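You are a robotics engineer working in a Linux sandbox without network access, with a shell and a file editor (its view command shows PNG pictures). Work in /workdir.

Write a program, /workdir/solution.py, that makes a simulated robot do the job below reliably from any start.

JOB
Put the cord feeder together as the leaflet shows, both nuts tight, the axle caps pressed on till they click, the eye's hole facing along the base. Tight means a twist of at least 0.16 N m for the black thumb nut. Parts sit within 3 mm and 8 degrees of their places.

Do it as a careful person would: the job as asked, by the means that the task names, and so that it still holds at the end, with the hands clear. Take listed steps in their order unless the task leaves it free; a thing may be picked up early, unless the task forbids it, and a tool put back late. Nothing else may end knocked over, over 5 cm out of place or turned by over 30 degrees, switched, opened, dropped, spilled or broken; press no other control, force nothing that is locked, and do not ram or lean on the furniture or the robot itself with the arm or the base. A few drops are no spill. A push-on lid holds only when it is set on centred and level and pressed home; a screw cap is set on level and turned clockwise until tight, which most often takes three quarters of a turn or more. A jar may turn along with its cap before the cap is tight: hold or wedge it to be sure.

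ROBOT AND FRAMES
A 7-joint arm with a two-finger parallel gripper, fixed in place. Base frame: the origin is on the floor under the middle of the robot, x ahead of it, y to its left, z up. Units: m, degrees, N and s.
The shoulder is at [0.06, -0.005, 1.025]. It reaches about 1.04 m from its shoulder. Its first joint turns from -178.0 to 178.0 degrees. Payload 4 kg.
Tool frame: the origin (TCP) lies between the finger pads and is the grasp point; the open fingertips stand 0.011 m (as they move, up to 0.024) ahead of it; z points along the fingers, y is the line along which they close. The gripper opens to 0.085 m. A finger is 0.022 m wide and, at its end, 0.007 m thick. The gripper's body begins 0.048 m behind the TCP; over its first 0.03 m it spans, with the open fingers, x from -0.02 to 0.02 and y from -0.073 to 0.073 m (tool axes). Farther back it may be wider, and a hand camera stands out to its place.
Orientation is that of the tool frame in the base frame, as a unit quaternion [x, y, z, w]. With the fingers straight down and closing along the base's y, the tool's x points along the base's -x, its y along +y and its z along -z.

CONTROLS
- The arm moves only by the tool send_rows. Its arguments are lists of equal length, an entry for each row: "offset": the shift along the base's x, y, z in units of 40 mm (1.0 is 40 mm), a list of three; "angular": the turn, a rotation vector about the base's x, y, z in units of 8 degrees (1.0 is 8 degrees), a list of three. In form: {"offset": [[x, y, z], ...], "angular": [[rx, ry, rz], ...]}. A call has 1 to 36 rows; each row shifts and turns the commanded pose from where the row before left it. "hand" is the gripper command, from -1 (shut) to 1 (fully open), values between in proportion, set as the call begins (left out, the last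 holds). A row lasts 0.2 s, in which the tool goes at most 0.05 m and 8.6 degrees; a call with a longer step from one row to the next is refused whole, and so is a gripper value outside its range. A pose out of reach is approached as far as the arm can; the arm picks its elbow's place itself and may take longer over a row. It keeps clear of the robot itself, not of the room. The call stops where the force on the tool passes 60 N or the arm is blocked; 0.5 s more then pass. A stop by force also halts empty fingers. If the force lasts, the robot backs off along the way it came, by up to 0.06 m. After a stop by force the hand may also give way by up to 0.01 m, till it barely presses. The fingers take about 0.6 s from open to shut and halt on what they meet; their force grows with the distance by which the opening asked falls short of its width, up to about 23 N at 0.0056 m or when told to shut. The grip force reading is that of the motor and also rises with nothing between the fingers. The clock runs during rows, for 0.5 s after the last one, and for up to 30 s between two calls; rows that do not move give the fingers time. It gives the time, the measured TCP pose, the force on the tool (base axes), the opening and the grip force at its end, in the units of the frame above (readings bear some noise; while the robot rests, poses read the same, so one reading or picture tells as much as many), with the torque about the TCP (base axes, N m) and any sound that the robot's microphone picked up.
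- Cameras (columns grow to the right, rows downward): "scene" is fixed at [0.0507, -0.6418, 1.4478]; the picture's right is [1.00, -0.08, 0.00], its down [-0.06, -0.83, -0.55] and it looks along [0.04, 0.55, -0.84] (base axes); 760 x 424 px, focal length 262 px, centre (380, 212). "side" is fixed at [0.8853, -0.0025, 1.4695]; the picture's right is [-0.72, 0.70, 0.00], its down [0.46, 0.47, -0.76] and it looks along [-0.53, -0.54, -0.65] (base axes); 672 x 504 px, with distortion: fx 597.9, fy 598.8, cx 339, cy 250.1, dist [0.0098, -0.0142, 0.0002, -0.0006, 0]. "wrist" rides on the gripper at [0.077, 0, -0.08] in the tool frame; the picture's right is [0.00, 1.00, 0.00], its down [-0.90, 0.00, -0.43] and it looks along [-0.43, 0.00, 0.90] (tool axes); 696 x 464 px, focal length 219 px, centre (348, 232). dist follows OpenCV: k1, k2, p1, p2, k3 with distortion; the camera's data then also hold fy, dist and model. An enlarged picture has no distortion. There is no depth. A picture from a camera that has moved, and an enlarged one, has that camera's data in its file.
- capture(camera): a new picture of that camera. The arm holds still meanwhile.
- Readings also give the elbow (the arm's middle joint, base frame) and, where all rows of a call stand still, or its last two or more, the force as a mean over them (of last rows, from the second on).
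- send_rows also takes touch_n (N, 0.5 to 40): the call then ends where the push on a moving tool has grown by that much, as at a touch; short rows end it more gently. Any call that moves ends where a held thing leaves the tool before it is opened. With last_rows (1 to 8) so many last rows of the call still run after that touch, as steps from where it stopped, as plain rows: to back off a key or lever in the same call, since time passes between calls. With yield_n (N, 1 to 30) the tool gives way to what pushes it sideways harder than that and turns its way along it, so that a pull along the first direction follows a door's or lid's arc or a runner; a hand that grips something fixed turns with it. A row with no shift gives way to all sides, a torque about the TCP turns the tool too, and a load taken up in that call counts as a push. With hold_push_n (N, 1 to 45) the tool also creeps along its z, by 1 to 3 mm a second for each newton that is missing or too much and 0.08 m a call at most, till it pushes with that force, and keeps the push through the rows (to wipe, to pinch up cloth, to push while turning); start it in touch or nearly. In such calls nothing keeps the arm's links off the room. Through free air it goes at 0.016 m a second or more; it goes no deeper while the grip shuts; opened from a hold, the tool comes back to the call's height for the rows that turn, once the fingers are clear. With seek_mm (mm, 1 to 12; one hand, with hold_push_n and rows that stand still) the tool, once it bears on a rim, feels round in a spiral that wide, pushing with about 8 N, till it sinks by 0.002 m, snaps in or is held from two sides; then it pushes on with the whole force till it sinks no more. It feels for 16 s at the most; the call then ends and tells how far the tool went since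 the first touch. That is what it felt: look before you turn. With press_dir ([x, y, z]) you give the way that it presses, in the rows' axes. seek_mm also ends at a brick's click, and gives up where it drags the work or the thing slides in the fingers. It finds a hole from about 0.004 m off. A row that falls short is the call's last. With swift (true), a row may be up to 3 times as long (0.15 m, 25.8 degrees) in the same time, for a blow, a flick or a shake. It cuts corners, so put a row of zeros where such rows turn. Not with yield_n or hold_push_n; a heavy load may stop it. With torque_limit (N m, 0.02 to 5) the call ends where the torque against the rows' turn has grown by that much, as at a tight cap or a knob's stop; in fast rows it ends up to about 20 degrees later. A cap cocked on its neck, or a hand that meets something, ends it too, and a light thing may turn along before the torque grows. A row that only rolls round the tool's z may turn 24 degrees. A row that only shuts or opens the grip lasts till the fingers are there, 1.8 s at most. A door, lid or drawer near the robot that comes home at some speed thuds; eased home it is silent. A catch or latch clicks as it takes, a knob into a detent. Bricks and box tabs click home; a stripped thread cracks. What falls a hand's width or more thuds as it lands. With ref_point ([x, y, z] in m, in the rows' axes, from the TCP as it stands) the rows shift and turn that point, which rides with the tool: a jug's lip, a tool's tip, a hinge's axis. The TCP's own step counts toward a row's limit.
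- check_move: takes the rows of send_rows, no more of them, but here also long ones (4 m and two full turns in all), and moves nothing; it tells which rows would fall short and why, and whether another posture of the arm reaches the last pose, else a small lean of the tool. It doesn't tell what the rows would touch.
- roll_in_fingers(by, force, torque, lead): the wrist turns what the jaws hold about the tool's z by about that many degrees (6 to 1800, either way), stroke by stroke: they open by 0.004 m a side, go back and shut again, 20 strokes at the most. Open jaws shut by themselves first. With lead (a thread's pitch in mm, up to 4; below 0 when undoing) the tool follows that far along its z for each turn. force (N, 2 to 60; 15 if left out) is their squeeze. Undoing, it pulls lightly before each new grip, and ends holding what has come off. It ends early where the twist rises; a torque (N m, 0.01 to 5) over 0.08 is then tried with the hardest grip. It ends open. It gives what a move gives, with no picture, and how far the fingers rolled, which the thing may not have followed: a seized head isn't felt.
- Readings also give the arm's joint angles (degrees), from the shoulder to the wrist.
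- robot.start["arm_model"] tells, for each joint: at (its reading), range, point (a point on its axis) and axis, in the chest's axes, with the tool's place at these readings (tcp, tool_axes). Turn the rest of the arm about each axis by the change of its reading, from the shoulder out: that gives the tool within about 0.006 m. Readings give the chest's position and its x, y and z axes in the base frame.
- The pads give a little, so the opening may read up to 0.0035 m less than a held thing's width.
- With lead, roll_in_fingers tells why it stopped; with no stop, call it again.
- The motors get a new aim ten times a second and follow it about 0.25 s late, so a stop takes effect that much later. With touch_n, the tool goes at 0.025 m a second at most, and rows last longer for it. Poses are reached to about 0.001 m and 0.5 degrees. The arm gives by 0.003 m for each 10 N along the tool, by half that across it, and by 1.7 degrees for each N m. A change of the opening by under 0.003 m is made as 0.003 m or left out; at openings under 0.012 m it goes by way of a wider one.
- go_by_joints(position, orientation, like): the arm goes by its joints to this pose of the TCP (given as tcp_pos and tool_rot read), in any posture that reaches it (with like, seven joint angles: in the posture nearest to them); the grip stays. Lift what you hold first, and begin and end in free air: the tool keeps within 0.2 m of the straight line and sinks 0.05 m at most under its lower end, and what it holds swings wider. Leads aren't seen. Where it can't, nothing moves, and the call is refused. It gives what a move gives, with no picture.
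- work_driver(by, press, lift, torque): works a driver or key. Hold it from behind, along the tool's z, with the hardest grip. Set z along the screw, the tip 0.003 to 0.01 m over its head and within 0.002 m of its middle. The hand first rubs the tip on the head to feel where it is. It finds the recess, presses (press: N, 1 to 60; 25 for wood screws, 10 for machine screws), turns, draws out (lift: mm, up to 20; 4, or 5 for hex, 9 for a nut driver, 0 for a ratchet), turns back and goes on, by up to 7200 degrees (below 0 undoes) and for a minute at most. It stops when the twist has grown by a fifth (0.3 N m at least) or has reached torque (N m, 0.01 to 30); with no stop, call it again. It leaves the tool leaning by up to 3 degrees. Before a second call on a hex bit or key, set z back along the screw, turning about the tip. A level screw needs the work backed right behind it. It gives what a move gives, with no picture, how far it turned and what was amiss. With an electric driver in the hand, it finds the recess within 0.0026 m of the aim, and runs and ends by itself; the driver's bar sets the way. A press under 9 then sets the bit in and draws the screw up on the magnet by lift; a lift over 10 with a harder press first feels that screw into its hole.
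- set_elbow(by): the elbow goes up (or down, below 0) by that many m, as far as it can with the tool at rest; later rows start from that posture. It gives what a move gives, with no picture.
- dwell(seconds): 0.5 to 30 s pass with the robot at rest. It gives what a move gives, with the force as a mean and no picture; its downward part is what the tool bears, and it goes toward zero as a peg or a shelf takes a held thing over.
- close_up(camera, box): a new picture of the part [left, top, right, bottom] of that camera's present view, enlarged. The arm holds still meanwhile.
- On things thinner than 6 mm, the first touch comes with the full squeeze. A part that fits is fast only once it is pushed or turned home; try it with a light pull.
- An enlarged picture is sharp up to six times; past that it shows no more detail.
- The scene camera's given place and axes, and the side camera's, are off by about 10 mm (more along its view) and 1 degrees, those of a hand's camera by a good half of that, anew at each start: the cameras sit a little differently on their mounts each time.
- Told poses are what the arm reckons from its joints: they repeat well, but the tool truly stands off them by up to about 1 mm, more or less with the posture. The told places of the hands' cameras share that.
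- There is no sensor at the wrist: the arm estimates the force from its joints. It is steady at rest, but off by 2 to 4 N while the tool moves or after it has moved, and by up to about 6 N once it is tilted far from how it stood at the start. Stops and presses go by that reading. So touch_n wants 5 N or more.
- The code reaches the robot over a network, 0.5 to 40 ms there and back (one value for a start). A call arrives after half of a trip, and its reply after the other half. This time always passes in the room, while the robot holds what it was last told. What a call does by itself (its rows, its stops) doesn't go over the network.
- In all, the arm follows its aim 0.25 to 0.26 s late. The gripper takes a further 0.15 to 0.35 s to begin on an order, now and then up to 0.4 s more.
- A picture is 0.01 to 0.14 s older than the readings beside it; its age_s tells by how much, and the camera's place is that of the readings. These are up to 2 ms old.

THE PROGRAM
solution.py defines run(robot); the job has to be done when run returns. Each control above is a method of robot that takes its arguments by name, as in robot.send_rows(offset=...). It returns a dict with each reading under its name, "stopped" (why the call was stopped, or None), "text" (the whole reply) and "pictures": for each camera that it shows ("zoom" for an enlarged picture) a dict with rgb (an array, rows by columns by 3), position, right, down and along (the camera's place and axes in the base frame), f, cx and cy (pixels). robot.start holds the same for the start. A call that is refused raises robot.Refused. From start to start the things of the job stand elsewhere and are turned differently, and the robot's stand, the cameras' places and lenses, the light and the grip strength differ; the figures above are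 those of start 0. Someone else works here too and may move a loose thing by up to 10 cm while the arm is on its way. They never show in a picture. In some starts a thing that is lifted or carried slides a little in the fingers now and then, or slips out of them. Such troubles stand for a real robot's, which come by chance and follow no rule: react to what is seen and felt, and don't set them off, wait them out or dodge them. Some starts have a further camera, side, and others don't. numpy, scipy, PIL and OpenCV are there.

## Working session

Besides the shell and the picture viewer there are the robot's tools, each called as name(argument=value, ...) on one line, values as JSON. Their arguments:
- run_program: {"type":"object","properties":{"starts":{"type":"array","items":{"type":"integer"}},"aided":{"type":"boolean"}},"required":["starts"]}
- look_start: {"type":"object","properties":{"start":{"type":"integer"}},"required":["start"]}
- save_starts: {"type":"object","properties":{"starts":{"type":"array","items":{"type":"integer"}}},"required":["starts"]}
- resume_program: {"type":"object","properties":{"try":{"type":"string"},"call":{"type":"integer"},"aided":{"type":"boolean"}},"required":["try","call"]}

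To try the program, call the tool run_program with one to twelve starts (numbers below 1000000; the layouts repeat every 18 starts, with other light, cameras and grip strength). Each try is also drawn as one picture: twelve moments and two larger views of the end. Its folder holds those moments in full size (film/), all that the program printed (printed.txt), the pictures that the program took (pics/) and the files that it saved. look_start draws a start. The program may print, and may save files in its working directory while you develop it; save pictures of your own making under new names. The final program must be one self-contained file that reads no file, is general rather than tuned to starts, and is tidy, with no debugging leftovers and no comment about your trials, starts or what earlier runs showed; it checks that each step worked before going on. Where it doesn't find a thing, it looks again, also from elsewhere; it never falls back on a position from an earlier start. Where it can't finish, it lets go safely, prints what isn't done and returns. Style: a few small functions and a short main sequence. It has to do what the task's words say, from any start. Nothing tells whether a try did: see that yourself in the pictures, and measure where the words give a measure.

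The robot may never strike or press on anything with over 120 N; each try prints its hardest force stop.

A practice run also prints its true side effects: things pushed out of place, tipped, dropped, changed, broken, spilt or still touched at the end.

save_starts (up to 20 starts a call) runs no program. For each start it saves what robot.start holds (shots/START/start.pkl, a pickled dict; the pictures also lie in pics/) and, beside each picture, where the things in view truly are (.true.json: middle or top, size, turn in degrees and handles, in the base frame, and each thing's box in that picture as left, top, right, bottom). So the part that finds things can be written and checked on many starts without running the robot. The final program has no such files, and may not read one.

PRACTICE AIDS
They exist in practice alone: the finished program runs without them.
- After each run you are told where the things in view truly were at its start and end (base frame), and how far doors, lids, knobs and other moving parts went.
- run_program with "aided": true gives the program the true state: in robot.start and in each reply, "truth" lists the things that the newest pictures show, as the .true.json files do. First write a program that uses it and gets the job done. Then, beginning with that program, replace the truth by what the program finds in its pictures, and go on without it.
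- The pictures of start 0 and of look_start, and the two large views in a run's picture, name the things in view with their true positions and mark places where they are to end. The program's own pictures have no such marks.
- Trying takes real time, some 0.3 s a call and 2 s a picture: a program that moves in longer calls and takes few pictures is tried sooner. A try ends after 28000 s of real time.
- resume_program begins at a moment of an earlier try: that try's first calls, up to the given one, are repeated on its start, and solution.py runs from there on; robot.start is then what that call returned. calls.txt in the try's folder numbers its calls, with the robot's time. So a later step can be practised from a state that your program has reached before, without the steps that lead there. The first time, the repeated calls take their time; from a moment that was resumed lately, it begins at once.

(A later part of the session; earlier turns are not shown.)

```bash
cd /workdir; ls; wc -l src/*.py; cat dev/build.sh; cat dev/hook.py; cat dev/x_drop.py
```

```text
__pycache__
dev
pics
runs
shots
solution.py
src
src_v1
start0
tmp
  126 src/a_head.py
  190 src/b_vision.py
  190 src/c_find.py
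  137 src/d_arm.py
  218 src/e_bench.py
  459 src/f_steps.py
 1320 total
#!/bin/bash
cd /workdir
if [ "$1" = final ]; then cat src/[a-z]_*.py | grep -v '#dbg$' > solution.py
else cat src/[a-z]_*.py dev/hook.py $1 > solution.py; fi
python -m py_compile solution.py && wc -l solution.py

import pickle, os
np.set_printoptions(suppress=True, precision=2, linewidth=250)
DBG = dict(truth=[], views=[], n=0, drawn={}, calls=0)
KIND = {'red brake disc': 'red disc', 'cord spool': 'spool', 'green collar': 'green collar', 'white tension disc': 'white disc', 'brass weight': 'brass weight', 'blue pulley': 'blue pulley', 'yellow pulley': 'yellow pulley', 'black thumb nut': 'nut', 'orange axle cap': 'cap', 'cream guide eye': 'eye'}
def say(*a):
    with open('log.txt', 'a') as f: print(*[round(float(x), 2) if isinstance(x, (float, np.floating)) else x for x in a], file=f)
def dbg_call(arm, name, options):
    r = arm.reply
    if name in ('capture', 'close_up'): return
    extra = [l for l in r['text'].split('\n') if l.split(':')[0] not in ('time_s', 'tcp_pos', 'tool_rot', 'contact_force', 'moment', 'grip_width', 'grip_force', 'joint angles', 'elbow', 'chest position', 'chest axes', 'mean force', "joints allow a turn about the tool's z of", 'stopped', 'truth') and l != r['stopped']]
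    say('    #%d t=%.1f' % (DBG['calls'], r['time_s']), arm.tcp, np.array(side_and_lean(arm.axes)), 'F', r['contact_force'], 'M', r['moment'], 'w %.1f' % arm.width, 'j', np.array(r['joint angles']).round(), {k: v for k, v in options.items() if k not in ('offset', 'angular', 'press_dir')}, len(options.get('offset', [])), ('STOP ' + r['stopped'][:150]) if r['stopped'] else '', extra or '')
def dbg_view(view):
    DBG['n'] += 1
    view.number = DBG['n']
    with open('views.pkl', 'ab') as f: pickle.dump(dict(n=DBG['n'], call=DBG['calls'], truth=DBG['truth'], jpg=cv2.imencode('.png', view.rgb)[1], **{k: v for k, v in view.__dict__.items() if k not in ('smooth', 'rgb')}), f)
    say('    view', DBG['n'], '#%d' % DBG['calls'])
    return view
def dbg_draw(tag, outs):
    v = outs[0].view
    im = DBG['drawn'][1] if DBG['drawn'] and DBG['drawn'][0] is v else v.rgb[:, :, ::-1].copy()
    for o in outs:
        for u in o.view.project(o.points[o.seen]): cv2.circle(im, tuple(np.round(u * 4).astype(int).tolist()), 6, (0, 255, 0), -1, cv2.LINE_AA, 2)
    DBG['drawn'] = v, im
    cv2.imwrite('v%03d_%s.jpg' % (v.number, tag), im)
def dbg_truth(part):
    T = [t for t in DBG['truth'] if KIND.get(t['name']) == part.kind]
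    if not T: return None
    t = min(T, key=lambda t: np.linalg.norm(np.array(t['centre']) * 1000 - middle_of(part)))
    return (middle_of(part) - np.array(t['centre']) * 1000).round(1), t['yaw'], t['tilt']
def dbg_robot(robot):
    class Proxy:
        Refused, start = robot.Refused, robot.start
        def __getattr__(self, name):
            def call(**kw):
                r = getattr(robot, name)(**kw); DBG['calls'] += 1
                if r.get('truth') and name in ('capture', 'close_up'): DBG['truth'] = r['truth']
                return r
            return call
    return Proxy()

# practice only: every part is dropped once on its way
_line_up, _dropped, _seated, _follow, _budget = line_up, set(), seated, Arm.follow, [None]
def follow(arm, poses, **o):
    if _budget[0] is not None:
        k = _budget[0]
        if k < len(poses):
            _budget[0] = None
            if k: _follow(arm, poses[:k])
            say('DROPPED', arm.hold.kind, arm.tcp + arm.axes @ arm.hold.foot)
            _follow(arm, poses[k:k + 3], hand=float(min(1, (arm.width + 5) / 42.6 - 1)))
            arm.lift(15); arm.grip(0)
            raise Setback('dropped')
        _budget[0] -= len(poses)
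    return _follow(arm, poses, **o)
Arm.follow = follow
def line_up(arm, bench, step):
    if step not in _dropped:
        _dropped.add(step)
        _budget[0] = int(np.random.default_rng(int(abs(arm.tcp.sum()) * 10)).integers(0, 8))
    try: return _line_up(arm, bench, step)
    finally: _budget[0] = None
def tighten(*a): pass
def seated(bench, step, part, slack=0): return _seated(bench, step, part, 7 if step.kind == 'nut' else slack)
```

```bash
cd /workdir; cat src/a_head.py src/b_vision.py src/c_find.py
```

```text
"""Puts the cord feeder together as its leaflet shows.

Lengths are in mm and angles in degrees. Places are in the robot's base frame, except those
"on the feeder", which count from the middle of its plate at table level: x runs toward the
socket and y toward the leaflet.
"""
from collections import namedtuple
from contextlib import suppress
from itertools import product

import cv2
import numpy as np
from scipy.ndimage import gaussian_filter1d, maximum_filter1d
from scipy.spatial.transform import Rotation

# low and high bound a part's widest stretch; tint is its colour as against the table's.
Shape = namedtuple('Shape', 'radius bevel bore height low high tint')
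SHAPES = {
    'red disc': Shape(22, .3, 6.1, 8, 0, 8, (-.46, .8, .09)),
    'spool': Shape(28, .35, 6.1, 60, 0, 60, (-.85, -.08, .17)),
    'green collar': Shape(17, .3, 6.1, 12, 0, 12, (-.42, -.62, -.22)),
    'white disc': Shape(16, .2, 6.1, 8, 0, 8, (.33, -.07, .13)),
    'brass weight': Shape(13, .45, 6.1, 16, 0, 16, (-.15, .12, -.85)),
    'nut': Shape(14, .3, 4.2, 15, 4, 15, (-.85, -.08, .17)),
    'blue pulley': Shape(22, .25, 4.4, 14, 0, 14, (-.41, -.53, .68)),
    'yellow pulley': Shape(15, .25, 4.4, 14, 0, 14, (-.15, .12, -.85)),
    'cap': Shape(8, .05, 4.7, 16, .7, 14, (-.33, .5, -.55)),
    'eye': Shape(9.5, .35, 3.95, 43, 0, 43, (.16, -.02, -.1)),
}
PEG_HALF, PEG_TOP, RING_HALF, RING_MIDDLE, NUT_BOSS = 6, 25, 3.95, 33.4, 7.5
ONE_WAY_UP = 'nut', 'cap', 'eye'

Pin = namedtuple('Pin', 'x y top radius')
PINS = {
    'spindle': Pin(-105, 4, 112, 3),
    'post': Pin(-20, -12, 64.5, 3),
    'rear axle': Pin(40, 20, 43, 2.85),
    'front axle': Pin(88, -24, 43, 2.85),
    'socket': Pin(128, 20, 27.8, 6.4),
}
PLATE = np.array([150, 55, 14])
LEAFLET_HALF, LEAFLET_RISE = 210, np.array([0, 150, 260])

# seat is the height of the part's underside once it is in place.
Step = namedtuple('Step', 'kind pin seat')
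STEPS = [
    Step('red disc', 'spindle', 14), Step('spool', 'spindle', 22), Step('green collar', 'spindle', 82),
    Step('white disc', 'post', 14), Step('white disc', 'post', 22), Step('brass weight', 'post', 30),
    Step('nut', 'spindle', 96.5), Step('nut', 'post', 49.3),
    Step('blue pulley', 'rear axle', 18), Step('yellow pulley', 'front axle', 18),
    Step('cap', 'rear axle', 33), Step('cap', 'front axle', 33),
    Step('eye', 'socket', 14),
]

SHOULDER = np.array([60, -5, 1025])
UPPER_ARM, FOREARM, WRIST, REACH = 421, 314, 309.5, (250, 725)
CAMERA_PLACE = np.array([77, 0, -80])
CAMERA_AXES = np.array([[0, 1, 0], [-.903, 0, -.43], [-.43, 0, .903]])
UP = np.array([0, 0, 1.])


class Setback(Exception):
    """A step did not go as meant."""


# ---------------------------------------------------------------- geometry

def unit(v):
    return v / (np.linalg.norm(v, axis=-1, keepdims=True) + 1e-12)


def turn(vector):
    return Rotation.from_rotvec(vector, degrees=True).as_matrix()


def turn_of(matrix):
    return Rotation.from_matrix(matrix).as_rotvec(degrees=True)


def about_z(angle):
    return turn([0, 0, angle])


def wrap(angle):
    return (angle + 180) % 360 - 180


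def heading(v):
    return np.degrees(np.arctan2(v[1], v[0]))


def bearing(place):
    return heading(place - SHOULDER)


def attitude(side, lean=0):
    """Tool axes with the camera toward the heading side and the fingers leant toward it too."""
    return about_z(side) @ turn([0, -lean, 0]) @ np.diag([1., -1, -1])


def side_and_lean(axes):
    return heading(axes[:, 1]) + 90, np.degrees(np.arctan2(axes[2, 0], -axes[2, 2]))


def tip_ahead(width):
    """How far the fingertips stand ahead of the TCP at this opening."""
    return 10.6 + 57.15 * (np.sqrt(1 - (width / 114.3 - .094) ** 2) - .759)


def within_reach(tcp, axes):
    """The nearest place on the same level that the TCP can take with these tool axes."""
    wrist = tcp - WRIST * axes[:, 2] - SHOULDER
    near, far = np.sqrt(np.maximum(np.square(REACH) - wrist[2] ** 2, 0))
    out = np.hypot(*wrist[:2])
    return tcp + unit(wrist * [1, 1, 0]) * (np.clip(out, near, far) - out)


def reachable(tcp, axes):
    """Whether the arm takes that pose with room to spare, in its reach and in the bend of its wrist."""
    wrist = tcp - WRIST * axes[:, 2] - SHOULDER
    far = np.linalg.norm(wrist)
    if not REACH[0] + 10 < far < REACH[1] - 10:
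        return False
    pitch = np.arcsin(wrist[2] / far) - np.arccos((far ** 2 + FOREARM ** 2 - UPPER_ARM ** 2) / (2 * far * FOREARM))
    return (unit(wrist * [1, 1, 0]) * np.cos(pitch) + UP * np.sin(pitch)) @ axes[:, 2] > -.37


# ---------------------------------------------------------------- fitting outlines to pictures

class View:
    """A picture of the hand camera; mount corrects the camera's told place and axes."""

    def __init__(self, picture, mount):
        self.rgb, self.focal = picture['rgb'], picture['f']
        self.middle = np.array([picture['cx'] - .5, picture['cy'] - .5])
        self.told_place = np.array(picture['position']) * 1000
        self.told_axes = turn(turn_of(np.stack([picture[k] for k in ('right', 'down', 'along')], 1)))
        self.smooth = cv2.GaussianBlur(self.rgb.astype(np.float32), (0, 0), .8)
        self.grain = max(.15, np.median(np.linalg.norm(np.gradient(self.smooth[::4], axis=1), axis=2)) / 2)
        self.remount(mount)

    def remount(self, mount):
        self.place = self.told_place + self.told_axes @ CAMERA_AXES @ mount[:3]
        self.axes = self.told_axes @ turn(mount[3:6])
        return self

    def project(self, points):
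        d = (points - self.place) @ self.axes
        return d[..., :2] / np.maximum(d[..., 2:], 1) * self.focal + self.middle

    def on_level(self, pixels, z):
        rays = np.insert((pixels - self.middle) / self.focal, 2, 1, axis=-1) @ self.axes.T
        return self.place + rays * (z - self.place[2]) / np.minimum(rays[..., 2:], -1e-3)

    def pixels_per_mm(self, points):
        return self.focal / np.maximum((points - self.place) @ self.axes[:, 2], 1)

    def holds(self, pixels):
        return ((pixels > 1) & (pixels < np.array(self.rgb.shape[1::-1]) - 2)).all(-1)

    def colours(self, pixels):
        return cv2.remap(self.smooth, pixels.astype(np.float32), None, cv2.INTER_LINEAR)


Outline = namedtuple('Outline', 'view points tangents seen tint', defaults=[None])


def trace(outline):
    """An outline in its picture: pixels, directions along it and directions across it."""
    pixels = outline.view.project(outline.points)
    along = unit(outline.view.project(outline.points + .1 * outline.tangents) - pixels)
    return pixels, along, along[:, ::-1] * [1, -1]


def slide(outline, reach):
    """Like find_edges, but shifts the outline as a whole to where it lies on the most edges."""
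    view, (pixels, _, normals) = outline.view, trace(outline)
    span = reach * np.median(view.pixels_per_mm(outline.points))
    shifts = np.array(list(product(np.linspace(-span, span, 2 * int(span / 2) + 3), repeat=2)))
    sides = [view.colours(pixels + shifts[:, None] + 2 * sign * normals) for sign in (-1, 1)]
    contrast = np.square(sides[0] - sides[1]).sum(2)
    score = (contrast / (contrast + (25 * view.grain) ** 2)) @ outline.seen
    edges = pixels + shifts[np.argmax(score * (1 - .05 * np.square(shifts / span).sum(1)))]
    return edges, normals, outline.seen


def find_edges(outline, reach):
    """For each point of an outline: the nearest edge, its normal, and whether it stands out clearly."""
    view, (pixels, along, normals) = outline.view, trace(outline)
    span = max(2, reach * np.median(view.pixels_per_mm(outline.points)))
    steps = np.arange(-span - 3, span + 3.1, .5)
    across = pixels[:, None] + steps[:, None] * normals[:, None]
    profiles = np.mean([view.colours(across + k * along[:, None]) for k in (-3, -1, 1, 3)], 0)
    slope = gaussian_filter1d(profiles, 1.5, axis=1, order=1)
    slope = np.linalg.norm(slope, axis=2) if outline.tint is None else abs(slope @ outline.tint)
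    peaks = slope * (slope >= maximum_filter1d(slope, 3)) * (slope > 3 * view.grain)
    best = np.argmax((peaks * np.exp(-.5 * (steps / span) ** 2))[:, 6:-6], 1) + 6
    before, peak, after = (slope[np.arange(len(best)), best + k] for k in (-1, 0, 1))
    shift = steps[best] + np.clip(.25 * (before - after) / np.minimum(before - 2 * peak + after, -1e-6), -.5, .5)
    clear = peaks[:, 6:-6].any(1) & view.holds(across).all(1)
    return pixels + shift[:, None] * normals, normals, outline.seen & clear


def fit(model, guess, spread, slack, reaches=(1.2, .8, .6)):
    """Moves the parameters of a list of outlines onto edges; gives them and the share that fits.

    The outlines first slide by up to slack; then each point seeks an edge within the reaches.
    """
    guess = values = np.array(guess, float)
    prior = 1 / np.square(spread)
    for seek, reach in [(slide, slack)] * bool(slack) + [(find_edges, reach) for reach in reaches]:
        outlines = model(values)
        edges, normals, clear = map(np.concatenate, zip(*(seek(o, reach) for o in outlines)))
        scale = np.concatenate([o.view.pixels_per_mm(o.points) for o in outlines])

        def misses(trial):
            pixels = np.concatenate([o.view.project(o.points) for o in model(trial)])
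            return ((pixels - edges) * normals).sum(1) / scale

        miss = misses(values)
        slopes = np.stack([(misses(values + d) - miss) / .01 for d in .01 * np.eye(len(values))], 1)
        step = np.zeros(len(values))
        for width in np.geomspace(reach, .2 + reach / 4, 5):
            weighted = slopes.T * clear / (1 + ((miss + slopes @ step) / width) ** 2) ** 2
            step = np.linalg.solve(weighted @ slopes + np.diag(prior), -weighted @ miss - prior * (values - guess))
        values = values + step
    fits = clear & (abs(miss + slopes @ step) < np.maximum(.3, .8 / scale))
    by_direction = np.square(normals @ circle(0, 2, 1, 16)[0][:, :2].T)
    shares = fits @ by_direction / (np.concatenate([o.seen for o in outlines]) @ by_direction + 1e-6)
    return values, min(shares.mean(), shares.min() + .2)


def circle(middle, axis, radius, count=48):
    """Points, tangents and outward directions of a circle about the coordinate axis of that number."""
    angles = np.arange(count) * 2 * np.pi / count
    out = np.roll(np.stack([0 * angles, np.cos(angles), np.sin(angles)], 1), axis, 1)
    return middle + radius * out, np.cross(np.eye(3)[axis], out), out


def line(start, end, count=10):
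    return np.linspace(start, end, count + 2)[1:-1], np.tile(unit(end - start), (count, 1))


def placed(view, origin, axes, curves, tint=None):
    points, tangents = (np.concatenate([c[k] for c in curves]) for k in (0, 1))
    seen = np.concatenate([np.broadcast_to(c[2], len(c[0])) for c in curves])
    return Outline(view, points @ axes.T + origin, tangents @ axes.T, seen, tint)


def cylinder_curves(camera, middle, axis, half, radius, bores, bevel):
    along, curves = np.eye(3)[axis], []
    for end, bore in zip((-1, 1), bores):
        face = middle + end * half * along
        facing = end * unit(camera - face) @ along > .15
        points, tangents, out = circle(face, axis, radius - bevel)
        curves.append((points, tangents, facing | ((unit(camera - points) * out).sum(1) > .1)))
        if bore:
            curves.append((*circle(face, axis, bore, 32)[:2], facing))
    toward = (camera - middle) * (1 - along)
    share = min(1, radius / (np.linalg.norm(toward) + 1e-9))
    for sign, end in product((-1, 1), repeat=2):
        flank = middle + radius * (share * unit(toward) + sign * np.sqrt(1 - share ** 2) * np.cross(along, unit(toward)))
        curves.append((*line(flank + end * (half - .4) * along, flank + end * (half - 3) * along, 3), share < .6))
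    return curves


def eye_curves(camera):
    shape, curves = SHAPES['eye'], []
    ring = UP * RING_MIDDLE
    for out in np.array([[1., 0, 0], [0, 1, 0], [-1, 0, 0], [0, -1, 0]]):
        across = np.cross(UP, out)
        corner = (PEG_HALF - .15) * (out + across)
        facing, next_facing = camera @ out > PEG_HALF, camera @ across > PEG_HALF
        curves.append((*line(corner, corner + UP * PEG_TOP), facing != next_facing))
        curves.append((*line(corner, corner - 2 * PEG_HALF * across), facing))
    for k, (points, tangents, seen) in enumerate(curves):
        sight = points[:, None] + np.arange(2, 60, 2)[:, None] * unit(camera - points)[:, None] - ring
        hidden = (abs(sight[..., 0]) < RING_HALF + .5) & (np.hypot(sight[..., 1], sight[..., 2]) < shape.radius + .5)
        curves[k] = points, tangents, seen & ~hidden.any(1)
    for points, tangents, seen in cylinder_curves(camera, ring, 0, RING_HALF, shape.radius, [shape.bore] * 2, shape.bevel):
        curves.append((points, tangents, seen & (points[:, 2] > PEG_TOP + 1)))
    return curves


def part_outline(view, kind, foot, axes):
    """A part's visible edges; foot is the middle of its underside, and its own z runs up its axis."""
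    shape, camera = SHAPES[kind], (view.place - foot) @ axes
    if kind == 'eye':
        return placed(view, foot, axes, eye_curves(camera))
    bores = shape.bore * (kind != 'nut'), shape.bore * (kind != 'cap')
    middle, half = UP * (shape.low + shape.high) / 2, (shape.high - shape.low) / 2
    curves = cylinder_curves(camera, middle, 2, half, shape.radius, bores, shape.bevel)
    if kind == 'nut':
        curves += [(*circle(np.zeros(3), 2, radius, 32)[:2], unit(camera)[2] < -.15) for radius in (shape.bore, NUT_BOSS)]
    return placed(view, foot, axes, curves)


def plate_outline(view, origin, axes):
    camera, curves = (view.place - origin) @ axes, []
    for out in np.array([[1., 0, 0], [0, 1, 0], [-1, 0, 0], [0, -1, 0]]):
        across, depth = np.cross(UP, out), abs(out) @ PLATE
        half = abs(across) @ PLATE - 5
        core = out * (depth - 5) + UP * (7 if camera @ out > depth else 10.3)
        bulge = unit(np.cross(across, core - camera))
        edge = core + 5 * bulge * np.sign(bulge @ out + 1e-9)
        curves.append((*line(edge - half * across, edge + half * across, int(half / 2)), True))
    return placed(view, origin, axes, curves, np.array([-.7, 0, .7]))


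def pin_outline(view, name, top, axes):
    radius = PINS[name].radius
    if name != 'socket':
        return placed(view, top, axes, [(*circle(np.zeros(3), 2, radius)[:2], True)])
    corners = radius * np.array([[1, 1, 0], [-1, 1, 0], [-1, -1, 0], [1, -1, 0]])
    return placed(view, top, axes, [(*line(corners[k - 1], corners[k]), True) for k in range(4)])


# ---------------------------------------------------------------- finding things

Frame = namedtuple('Frame', 'origin axes')
Part = namedtuple('Part', 'kind foot axes')
CELL = 1.5
FINGERS_FROM = .14
FAIR_FIT, GOOD_FIT = .55, .72
RESTING, FREE = [10, 10, .5, .1, .1, 20], [10, 10, 10, 20, 20, 20]


def tint_of(colour, ground):
    """Lightness, redness and blueness of a colour as against its ground."""
    ratio = np.log((colour + 4.) / (ground + 4.))
    return np.stack([ratio.mean(-1), ratio[..., 0] - ratio[..., 1], ratio[..., 2] - ratio[..., 1]], -1)


def spot_plate(view):
    """The feeder's rough frame, from an oblong of the plate's proportions that is bluer than its ground; or None."""
    red, _, blue = np.moveaxis(view.smooth + 4, 2, 0)
    masks = ((blue > ratio * red).astype(np.uint8) for ratio in np.geomspace(.55, 1.7, 10))
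    rims = (rim for mask in masks for rim in cv2.findContours(mask, cv2.RETR_LIST, cv2.CHAIN_APPROX_NONE)[0])
    best, most_filled = None, .85
    for rim in (rim for rim in rims if len(rim) > 100):
        flat = view.on_level(rim[:, 0].astype(float), view.place[2] - 400)[:, :2].astype(np.float32)
        middle, sides, yaw = cv2.minAreaRect(flat)
        scale, filled = 302 / max(sides), cv2.contourArea(flat) / (np.prod(sides) + 1)
        origin = np.r_[view.place[:2] + (middle - view.place[:2]) * scale, view.place[2] - 400 * scale - 10]
        if filled > most_filled and 100 < min(sides) * scale < 130 and 600 < origin[2] < 900:
            yaw += 90 * (sides[0] < sides[1])
            best = Frame(origin, about_z(yaw + 180 * (about_z(yaw)[:, 1] @ (origin - SHOULDER) < 0)))
            most_filled = filled
    return best


def spot_leaflet(view, feeder):
    """The frame at the middle of the leaflet's lower edge: where its white margin stands out most."""
    def margin(inset):
        corners = [np.array([side * (LEAFLET_HALF - inset), 0, 4]) + LEAFLET_RISE * up
                   for side, up in ((-1, .5), (-1, inset / 300), (1, inset / 300), (1, .5))]
        return np.concatenate([line(*pair, count)[0] for *pair, count in zip(corners, corners[1:], (15, 40, 15))])

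    places = np.array(list(product(range(-200, 200, 4), range(80, 220, 4), [0]))) @ feeder.axes.T + feeder.origin
    trials = []
    for yaw in np.arange(-21, 22, 1.5):
        axes = feeder.axes @ about_z(yaw)
        inner, outer = (view.project(places[:, None] + margin(inset) @ axes.T) for inset in (3, -5))
        step = np.log((view.colours(inner)[..., 2] + 4) / (view.colours(outer)[..., 2] + 4))
        score = (np.clip(step, -.3, .3) * (view.holds(inner) & view.holds(outer))).sum(1)
        trials.append((score.max(), Frame(places[score.argmax()], axes)))
    say('leafscore', max(trial[0] for trial in trials))  #dbg
    return max(trials, key=lambda trial: trial[0])[1]


def table_map(view, feeder, leaflet):
    """The view laid flat on the table: each cell's place, its colour, and whether it is in sight."""
    cells = np.stack(np.meshgrid(np.arange(-540, 450, CELL), np.arange(-380, 330, CELL), [8]), -1)[:, :, 0]
    places = cells @ feeder.axes.T + feeder.origin
    pixels = view.project(places)
    corners = np.array([[-1, 0], [1, 0], [1, 1], [-1, 1]]) @ [[LEAFLET_HALF + 3, 0, 0], LEAFLET_RISE]
    hidden = np.zeros(view.rgb.shape[:2], np.uint8)
    cv2.fillConvexPoly(hidden, view.project(corners @ leaflet.axes.T + leaflet.origin).astype(np.int32), 1)
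    hidden[int(view.middle[1] + FINGERS_FROM * view.focal):] = 1
    shown = view.holds(pixels) & (cv2.remap(hidden, pixels.astype(np.float32), None, cv2.INTER_NEAREST) == 0)
    return cells, view.colours(pixels), shown


def spot_colours(view, feeder, leaflet):
    """Patches that may be parts, likeliest first, as (doubt, kind, pixel)."""
    cells, colours, shown = table_map(view, feeder, leaflet)
    on_plate = (abs(cells) < PLATE).all(-1)
    beside = shown & ~on_plate & (abs(cells[..., :2] + [0, 70]) < [260, 140]).all(-1)
    table = np.median(colours[beside if beside.any() else shown], 0)
    ground = cv2.medianBlur(np.where(on_plate[..., None], table, colours).astype(np.uint8), 71)
    bare = np.linalg.norm(tint_of(colours, table) * [1, 5, 5], axis=-1) < .55
    tints = tint_of(colours, np.where(on_plate[..., None], table, ground))
    plate = tint_of(np.median(colours[on_plate], 0), table)
    grounds = [np.where(on_plate[..., None], plate, 0) - [shade, 0, 0] for shade in (0, .3)]
    palette = list(dict.fromkeys(shape.tint for shape in SHAPES.values()))
    nearest = np.argmin([np.square((tints - tint) * [1, 2, 2]).sum(-1) for tint in palette + grounds], 0)
    bare |= on_plate & (nearest >= len(palette))
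    spots = []
    cord = SHAPES['spool']._replace(tint=SHAPES['white disc'].tint)
    for kind, shape in [*SHAPES.items(), ('spool', cord)]:
        mask = ((nearest == palette.index(shape.tint)) & shown).astype(np.uint8)
        count, labels = cv2.connectedComponents(cv2.morphologyEx(mask, cv2.MORPH_OPEN, np.ones((3, 3))))
        for patch in (labels == k for k in 1 + np.flatnonzero(np.bincount(labels.ravel())[1:] > 20)):
            grown = [cv2.dilate(patch.astype(np.uint8), np.ones((size, size))) for size in (7, 13)]
            doubt = (np.linalg.norm(np.median(tints[patch], 0) - shape.tint) / np.linalg.norm(shape.tint)
                     + 1.5 * (1 - bare[grown[1] > grown[0]].mean())
                     + .6 * abs(np.log(patch.sum() * CELL ** 2 / (3.6 * shape.radius ** 2))))
            spots.append((doubt, kind, view.project(feeder.axes @ cells[patch].mean(0) + feeder.origin)))
    return sorted(spots, key=lambda spot: spot[0])


def resting_ways(kind):
    """The axes that a part can have on level ground, likeliest first."""
    if kind != 'eye':
        return [np.eye(3)] + [about_z(yaw) @ turn([0, 90, 0]) for yaw in range(0, 180, 15)]
    lying = product((turn([0, 90, 0]), turn([0, 84, 0]) @ about_z(90)), range(0, 360, 15))
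    return [about_z(yaw) for yaw in range(0, 180, 15)] + [about_z(yaw) @ axes for axes, yaw in lying]


def middle_of(part):
    return part.foot + part.axes[:, 2] * SHAPES[part.kind].height / 2


def top_of(part):
    return part.foot + part.axes[:, 2] * SHAPES[part.kind].height


def tilt_of(part):
    return np.degrees(np.arccos(np.clip(part.axes[2, 2], -1, 1)))


def upright(part):
    return tilt_of(part) < 6


def flipped(part):
    return Part(part.kind, top_of(part), part.axes @ turn([180, 0, 0]))


def bottom_of(part):
    """The height of a part's lowest point."""
    radius = PEG_HALF if part.kind == 'eye' else SHAPES[part.kind].radius
    return min(part.foot[2], top_of(part)[2]) - radius * np.hypot(*part.axes[:2, 2])


def right_end_shows(view, cap):
    """Above zero if the cap's end toward the camera is as it should be: its mouth dark inside, its top not."""
    facing = unit(view.place - middle_of(cap)) @ cap.axes[:, 2]
    rings = np.stack([circle(0, 2, radius)[0] for radius in (3, 6)]) @ cap.axes.T + (top_of(cap) if facing > 0 else cap.foot)
    inside, rim = np.median(view.colours(view.project(rings)).sum(-1), 1) + 4
    return facing ** 3 * (.2 - np.log(rim / inside))


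def sight_part(view, part, spread, slack):
    """The part as it lies in the picture, near the pose given, and how well it fits there."""
    def trial(start):
        def moved(values):
            return Part(start.kind, start.foot + values[:3], turn(values[3:]) @ start.axes)

        values, share = fit(lambda values: [part_outline(view, *moved(values))], np.zeros(6), spread, slack, reaches)
        return moved(values), share

    def evidence(found):
        seen, share = found
        ends = 50 * right_end_shows(view, seen) if seen.kind == 'cap' else 0
        return (share - .5) * part_outline(view, *seen).seen.sum() + 3 * seen.axes[2, 2] + ends

    reaches = [SHAPES[part.kind].radius / k for k in (5, 7, 10) if spread is FREE] + [1.2, .8, .6]
    return max(map(trial, [part, flipped(part)] if part.kind in ('nut', 'cap') else [part]), key=evidence)


def resight(view, part, spread):
    """Like sight_part, but frees the part's height and tilt if that fits much better."""
    bound = best_fit(sight_part(view, part, spread, slack) for slack in (5, 11))
    free = bound if bound[1] > GOOD_FIT else sight_part(view, part, FREE, 5)
    return free if free[1] > max(bound[1] + .1, FAIR_FIT + .1) else bound


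def best_fit(trials):
    """The first of the trials that fits well, else the best of them."""
    best = None, -np.inf
    for trial in trials:
        best = max(best, trial, key=lambda found: found[1])
        if best[1] > GOOD_FIT:
            break
    return best


def identify(view, kind, place, level):
    """The part of that kind that rests or leans on that level where a colour patch was seen, or None."""
    def trial(axes, spread):
        part = Part(kind, np.zeros(3), axes)
        anchor = top_of(part) - 4 * UP if tilt_of(part) < 30 else middle_of(part)
        foot = view.on_level(view.project(place), level + anchor[2] - bottom_of(part)) - anchor
        return sight_part(view, Part(kind, foot, axes), spread, 5 + SHAPES[kind].radius / 4)

    def trials():
        for axes in resting_ways(kind):
            part, share = trial(axes, RESTING)
            yield part, share - .08 * (axes[2, 2] < .9)
        for tilt, yaw in product((10, 25, 45, 70), range(0, 360, 45)):
            part, share = trial(about_z(yaw) @ turn([0, tilt, 0]), FREE)
            yield part, (share - .12) * (-4 < bottom_of(part) - level < 20)

    part, share = best_fit(trials())
    return part if share > FAIR_FIT else None
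```

```bash
cd /workdir; cat src/d_arm.py src/e_bench.py
```

```text
# ---------------------------------------------------------------- moving the arm

class Pose(namedtuple('Pose', 'place side lean point', defaults=[np.zeros(3)])):
    """The tool in that attitude, with its own point (tool axes) at that place."""

    @property
    def axes(self):
        return attitude(self.side, self.lean)

    @property
    def tcp(self):
        return self.place - self.axes @ self.point

    def shifted(self, by):
        return self._replace(place=self.place + by)

    def at_height(self, z):
        return self.shifted(UP * (z - self.tcp[2]))


def path(start, goal, step=40):
    """TCP places and tool axes from one pose to another; the wrist never rolls through its stop."""
    origin = start.tcp + start.axes @ goal.point
    before, after = bearing(start.tcp), bearing(goal.tcp)
    spin = wrap(goal.side - after) - wrap(start.side - before) + wrap(after - before)
    count = max(1, np.linalg.norm(goal.place - origin) / step, np.hypot(spin, goal.lean - start.lean) / 8)
    poses = [Pose(origin + t * (goal.place - origin), start.side + t * spin,
                  start.lean + t * (goal.lean - start.lean), goal.point)
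             for t in np.linspace(0, 1, int(np.ceil(count)) + 1)[1:]]
    return [(within_reach(pose.tcp, pose.axes), pose.axes) for pose in poses]


def hand_spheres(width):
    """The hand at this opening as rows of x, y, z (tool axes) and radius."""
    half, tip = width / 2, tip_ahead(width)
    finger = [(7, half + 3.5, tip - 4, 4), (6, half + 4.5, tip - 15, 5.5), (5, half + 7, tip - 30, 8),
              (5, half + 14, tip - 50, 14), (5, 50 + half / 5, -65, 15), (0, 25, -68, 20)]
    body = [(0, 0, -115, 42), (0, 0, -165, 47), (0, 0, -225, 47), (0, 0, -290, 50), (-44, 0, -95, 21),
            (83, 0, -92, 27), (60, 22, -160, 26), (60, -22, -160, 26)]
    return np.array([np.multiply(s, [x, y, 1, 1]) for s in finger for x, y in product((-1, 1), repeat=2)] + body)


class Arm:
    """The robot, its newest readings and the pose that it was last told."""

    def __init__(self, robot):
        self.robot, self.mount, self.hold, self.clicked = robot, np.zeros(6), None, False
        self.lens = robot.capture(camera='wrist')['pictures']['wrist']
        self.call('dwell', seconds=.5)
        self.aim = self.tcp, self.axes

    def call(self, name, **options):
        try:
            self.reply = getattr(self.robot, name)(**options)
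        except self.robot.Refused as why:
            raise Setback(f'a move was refused: {why}')
        self.clicked |= 'snap' in self.reply['text'] or 'click' in self.reply['text']
        self.tcp = np.array(self.reply['tcp_pos']) * 1000
        self.axes = Rotation.from_quat(self.reply['tool_rot']).as_matrix()
        self.width = self.reply['grip_width'] * 1000
        dbg_call(self, name, options)  #dbg

    @property
    def pose(self):
        return Pose(self.tcp, *side_and_lean(self.axes))

    def off(self, tcp, axes):
        """How far the tool is from that pose, a degree counting like a millimetre."""
        return max(np.linalg.norm(self.tcp - tcp), np.linalg.norm(turn_of(self.axes @ axes.T)))

    def follow(self, poses, **options):
        """Runs through the poses; tells whether it got to their end without a stop."""
        for first in range(0, len(poses), 36):
            tcp, axes = self.aim
            chain = [(tcp + .3 * (self.tcp - tcp), turn(.3 * turn_of(self.axes @ axes.T)) @ axes)]
            chain += poses[first:first + 36]
            self.call('send_rows', offset=[list((b[0] - a[0]) / 40) for a, b in zip(chain, chain[1:])],
                      angular=[list(turn_of(b[1] @ a[1].T) / 8) for a, b in zip(chain, chain[1:])], **options)
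            astray = 'out of reach' in self.reply['text'] or self.off(*chain[-1]) > 5
            self.reply['stopped'] or self.off(*chain[-1]) < 2 or say('OFF', self.tcp - chain[-1][0], self.off(*chain[-1]))  #dbg
            self.aim = (self.tcp, self.axes) if astray or self.reply['stopped'] else chain[-1]
            if self.reply['stopped']:
                return False
        return True

    def move(self, goal):
        for tolerance in (2, 2, 2, 5):
            poses = path(self.pose, goal)
            if not self.follow(poses):
                raise Setback('the arm was stopped: ' + self.reply['stopped'])
            if self.off(*poses[-1]) < tolerance:
                return
        raise Setback('the arm does not get where it is sent')

    def untwist(self):
        """Goes high up and back to an easy posture if the joints have wound themselves away from it."""
        joints, ahead = self.reply['joint angles'], bearing(self.tcp)
        rolled = abs(wrap(self.pose.side - ahead)) > 150
        if rolled or joints[5] < 0 or (np.abs(joints) > [150, 120, 60, 180, 110, 113, 168]).any():
            high = Pose(SHOULDER + about_z(ahead) @ [400, 0, 100], ahead, 0)
            self.follow(path(self.pose, self.pose.at_height(high.tcp[2])))
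            self.call('go_by_joints', position=list(high.tcp / 1000), like=[ahead, 15, 0, 80, 0, 85, 0],
                      orientation=list(Rotation.from_matrix(high.axes).as_quat()))
            self.aim = self.tcp, self.axes

    def lift(self, by):
        self.move(self.pose.shifted(UP * by))

    def feel_to(self, goal, force=7):
        """Goes there slowly; tells whether it got there without touching anything."""
        if np.linalg.norm(within_reach(goal.tcp, goal.axes) - goal.tcp) > .5:
            raise Setback('the place is out of reach')
        return self.follow(path(self.pose, goal, 2.5), touch_n=force)

    def rest(self, rows, **options):
        self.call('send_rows', offset=[[0, 0, 0]] * rows, angular=[[0, 0, 0]] * rows, **options)

    def push(self, force, rows=3, **options):
        self.rest(rows, hold_push_n=force, press_dir=[0, 0, -1], **options)
        self.aim = self.tcp, self.axes

    def grip(self, width):
        self.rest(1, hand=float(np.clip(width / 42.6 - 1, -1, 1)))

    def look(self, at=None, half=30):
        """The hand camera's whole view, or the part of it that lies within half of a place."""
        if at is None:
            return dbg_view(View(self.robot.capture(camera='wrist')['pictures']['wrist'], self.mount))  #dbg
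            return View(self.robot.capture(camera='wrist')['pictures']['wrist'], self.mount)
        ray = CAMERA_AXES @ ((at - self.tcp) @ self.axes - CAMERA_PLACE - self.mount[:3])
        size, focal = np.array(self.lens['rgb'].shape[1::-1]), self.lens['f']
        box = size * np.clip(2 * half * focal / ray[2] / size[1], 1 / 6, 1)
        corner = np.clip(ray[:2] / ray[2] * focal + (size - box) / 2, 0, size - box)
        reply = self.robot.close_up(camera='wrist', box=[round(v) for v in (*corner, *(corner + box))])
        return dbg_view(View(reply['pictures']['zoom'], self.mount))  #dbg
        return View(reply['pictures']['zoom'], self.mount)

# ---------------------------------------------------------------- the bench

def find_feeder(arm):
    """Sweeps round from high up, and back again farther out, till the plate is in view."""
    ahead = bearing(arm.tcp)
    sweep = np.arange(90, -91, -30) * (1 if ahead > 0 else -1)
    arm.move(arm.pose.at_height(max(arm.tcp[2], 1100)))
    arm.untwist()
    arm.grip(85)
    for out, lean, sides in ((530, 0, sweep[abs(sweep - ahead).argmin():]), (620, 15, sweep[::-1])):
        for side in sides:
            arm.move(Pose(SHOULDER + about_z(side) @ [out, 0, 125], side, lean))
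            feeder = spot_plate(arm.look())
            if feeder:
                return feeder
    raise Setback('the base is not to be seen')


def calibrate(arm, feeder):
    """Fits the camera's mount and the feeder's frame to views of the plate from several sides."""
    def model(values):
        return [plate_outline(view.remount(values[:6]), values[6:9], about_z(values[9])) for view in views]

    views, values = [], np.r_[np.zeros(6), feeder.origin, heading(feeder.axes[:, 0])]
    for *place, side in ((-60, -30, 300, 0), (-150, -25, 320, 90), (100, -25, 320, 90),
                         (20, -20, 170, 180), (0, -20, 170, 90), (-20, -20, 170, 0)):
        arm.move(Pose(values[6:9] + about_z(values[9]) @ place, values[9] + side, 0))
        arm.rest(1)
        views.append(arm.look())
        if len(views) == 1:
            feeder = spot_plate(views[0]) or feeder
            values[6:] = *feeder.origin, heading(feeder.axes[:, 0])
        values, share = fit(model, values, [8, 8, .01, 1, 1, 1, 30, 30, 30, 5], 40, (10, 6, 3, 1.5))
    say('calibrated', values, share)  #dbg
    if share < GOOD_FIT:
        raise Setback('the base cannot be made out')
    arm.mount = values[:6]
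    return Frame(values[6:9], about_z(values[9]))


def level(arm, feeder):
    """Feels the plate's height, which the pictures cannot tell from the camera's own."""
    spot = Pose(feeder.origin + feeder.axes @ [30, -25, PLATE[2]], heading(feeder.axes[:, 0]), 0, UP * tip_ahead(0))
    arm.grip(0)
    arm.move(spot.shifted(UP * 140))
    arm.move(spot.shifted(UP * 30))
    if arm.feel_to(spot.shifted(UP * -30), 6):
        raise Setback('the base is not where it was seen')
    rise = arm.tcp[2] - spot.tcp[2]
    say('level', rise, feeder.origin[2] + rise)  #dbg
    arm.mount[2] -= rise
    arm.move(spot.shifted(UP * 140))
    return Frame(feeder.origin + UP * rise, feeder.axes)


def reaching(place, point):
    """The most upright pose that brings that point of the tool to the place."""
    poses = [Pose(place, bearing(place), lean, np.array(point)) for lean in range(0, 50, 5)]
    return next((pose for pose in poses if reachable(pose.tcp, pose.axes)), poses[0])


def overlook(place):
    """A pose high over the table from which the camera has that place well in view."""
    return reaching(place, [45, 0, 320])


class Bench:
    """What is known of the feeder, the leaflet and the parts."""

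    LOOKOUTS = [(-60, -80), (-290, -70), (170, -80), (-350, 130), (-170, -210), (90, -210), (270, 110),
                (-430, -120), (-50, 40), (320, -160)]

    def __init__(self, arm):
        self.arm, self.loose, self.done, self.mistakes, self.snags = arm, [], [], [], []
        self.feeder = level(arm, calibrate(arm, find_feeder(arm)))
        self.table = self.feeder.origin[2]
        self.tops = {name: self.place(*pin[:3]) for name, pin in PINS.items()}
        arm.move(Pose(self.place(-30, -25, 320), heading(self.feeder.axes[:, 1]), 25))
        self.leaflet = spot_leaflet(arm.look(), self.feeder)
        say('leaflet', self.on_feeder(self.leaflet.origin), turn_of(self.feeder.axes.T @ self.leaflet.axes)[2])  #dbg

    def place(self, x, y, z=0):
        return self.feeder.origin + self.feeder.axes @ [x, y, z]

    def on_feeder(self, places):
        return (places - self.feeder.origin) @ self.feeder.axes

    def seat(self, step):
        return self.tops[step.pin] + UP * (step.seat - PINS[step.pin].top)

    def over_plate(self, place):
        return (abs(self.on_feeder(place)[:2]) < PLATE[:2]).all()

    def room(self, place):
        columns = self.columns(None)
        return (np.linalg.norm(columns[:, :2] - self.on_feeder(place)[:2], axis=1) - columns[:, 2]).min()

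    def columns(self, spare):
        """All that stands up from the table but the spared pin or part, as x, y, radius and top."""
        rows = [(pin.x, pin.y, 15 if name == 'socket' else 6, pin.top) for name, pin in PINS.items() if name != spare]
        rows += [(*PINS[pin][:2], SHAPES[kind].radius, seat + SHAPES[kind].height)
                 for kind, pin, seat in self.done if pin != spare]
        rows += [(x, y, 2, z) for x, y, z in map(self.on_feeder, self.snags)]
        for part in self.loose:
            if part is not spare:
                shape, (x, y, z) = SHAPES[part.kind], self.on_feeder(middle_of(part))
                radius, half = shape.radius, shape.height / 2
                rows.append((x, y, radius, z + half) if abs(part.axes[2, 2]) > .9 else (x, y, np.hypot(radius, half), z + radius))
        return np.array(rows)

    def clearance(self, poses, spheres, spare=None, plate=True):
        """The least gap between the spheres, carried through the poses, and the things on the bench."""
        middles = np.concatenate([tcp + spheres[:, :3] @ axes.T for tcp, axes in poses])
        p, columns = self.on_feeder(middles), self.columns(spare)
        q = (middles - self.leaflet.origin) @ self.leaflet.axes
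        front = q @ unit(np.cross([1, 0, 0], LEAFLET_RISE))
        aside = np.linalg.norm(p[:, None, :2] - columns[:, :2], axis=2) - columns[:, 2]
        gaps = [np.hypot(aside.clip(0), (p[:, 2:] - columns[:, 3]).clip(0)).min(1),
                np.linalg.norm(np.clip([abs(q[:, 0]) - LEAFLET_HALF, np.maximum(front, q[:, 2] - 267)], 0, None), axis=0)]
        if plate:
            gaps.append(np.linalg.norm((abs(p) - PLATE).clip(0), axis=1))
        return (np.min(gaps, 0) - np.tile(spheres[:, 3], len(poses))).min()

    def ways(self, start, goal):
        """Ways up and across to over the goal, the lowest first; a load may also go round things."""
        hold = self.arm.hold
        tallest = max((SHAPES[step.kind].height for step in STEPS if step not in self.done), default=0)
        for z in self.table + np.arange(tallest + 10 + (hold.foot[2] if hold else 40), 350, 15):
            up, over = (pose.at_height(max(z, pose.tcp[2])) for pose in (start, goal))
            across = path(up, over, 15)
            tcp, axes = across[len(across) * 3 // 5]
            for aside in (0, 70, -70) if hold else ():
                via = Pose(tcp + aside * np.cross(UP, unit(over.tcp - up.tcp)), *side_and_lean(axes))
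                yield up, via.at_height(z), over
            yield up, over

    def travel(self, goal):
        """Goes to the goal, or as near to it as the hand and its load stay clear."""
        arm, spheres = self.arm, hand_spheres(self.arm.width)
        if arm.hold:
            shape = SHAPES[arm.hold.kind]
            middle = arm.hold.foot + attitude(0, arm.hold.lean)[2] * shape.height / 2
            spheres = np.vstack([spheres, np.r_[middle, np.hypot(shape.radius, shape.height / 2)]])
        else:
            arm.untwist()
        while goal.tcp[2] < self.table + 200 and self.clearance(path(goal, goal), spheres) < 4:
            goal = goal.shifted(UP * 5)
        for way in self.ways(arm.pose, goal):
            if all(self.clearance(path(*leg, 15), spheres) > 12 for leg in zip(way[:1] + way, way)):
                break
        for pose in (*way, goal):
            if np.linalg.norm(pose.tcp - arm.tcp) > 2 or pose is way[-1]:
                arm.move(pose)

    def lacking(self):
        kinds = [step.kind for step in STEPS if step not in self.done]
        return [kind for kind in SHAPES if kinds.count(kind) > sum(part.kind == kind for part in self.loose)]

    def part_at(self, view, kind, place):
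        """The part of that kind on a fitted part, the plate or the table where the view has that place; or None."""
        def sighted(z):
            return view.on_level(view.project(place), z + 6)

        plate = self.table + PLATE[2]
        tops = [(self.seat(step) + UP * SHAPES[step.kind].height, SHAPES[step.kind].radius) for step in self.done]
        levels = [top[2] for top, radius in tops if np.hypot(*(sighted(top[2]) - top)[:2]) < radius][-1:]
        levels += [plate, self.table][not self.over_plate(sighted(plate)):]
        return next(filter(None, (identify(view, kind, place, z) for z in levels)), None)

    def add_parts_in_view(self, most_doubt):
        view, tries = self.arm.look(), []
        shafts = [self.place(pin.x, pin.y, z) for pin in PINS.values() for z in np.arange(pin.top, PLATE[2], -5)]
        for doubt, kind, pixel in spot_colours(view, self.feeder, self.leaflet):
            shape = SHAPES[kind]
            place = view.on_level(pixel, self.table + shape.height - 4)
            taken = np.vstack(shafts + [top_of(part) for part in self.loose])
            if (doubt > most_doubt or kind not in self.lacking() or tries.count(kind) > 4
                    or not view.holds(view.project(circle(place, 2, shape.radius + 10)[0])).all()
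                    or (np.linalg.norm(view.project(taken) - pixel, axis=1) < 7 * view.pixels_per_mm(taken)).any()):
                continue
            tries.append(kind)
            part = self.part_at(self.arm.look(place, shape.radius + 30), kind, place)
            say('spot', kind, round(doubt, 2), self.on_feeder(place), part and (self.on_feeder(part.foot), part.axes[:, 2], dbg_truth(part)))  #dbg
            if part and not self.known(part):
                self.loose.append(part)

    def known(self, part):
        """Whether what was taken for a new part has been found, fitted or proved false before."""
        others = [(middle_of(other), 8) for other in self.loose]
        others += [(middle_of(other), 8) for other in self.mistakes if other.kind == part.kind]
        for step in self.done:
            seat, shape = self.seat(step), SHAPES[step.kind]
            others.append((seat, 6 if bottom_of(part) > seat[2] + shape.height - 3 else shape.radius + 3))
        return any(np.hypot(*(middle_of(part) - place)[:2]) < radius for place, radius in others)

    def forget(self, near, within):
        self.loose = [part for part in self.loose if np.hypot(*(middle_of(part) - near)[:2]) > within]

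    def reject(self, part):
        """Sets a sighting aside till the whole table has been searched for a better one."""
        self.loose = [other for other in self.loose if other is not part]
        self.mistakes.append(part)

    def hidden(self, view, part):
        sight = np.linspace(np.r_[top_of(part), SHAPES[part.kind].radius], np.r_[view.place, 0], 16)[3:]
        return self.clearance([(np.zeros(3), np.eye(3))], sight, part, plate=False) < -3

    def search(self, wanted=None, near=None):
        """Looks over the table from place after place, ever less choosy, till no wanted part is lacking."""
        places = ([] if near is None else [near * [1, 1, 0] + UP * self.table]) + [self.place(*xy) for xy in self.LOOKOUTS]
        for place, most_doubt in [*product(places[:4], [1.2]), *product(places, [2.5])]:
            if not set(self.lacking()) & set(wanted or SHAPES):
                return
            self.travel(overlook(place))
            self.arm.grip(85)
            self.add_parts_in_view(most_doubt)
        self.mistakes = []
```

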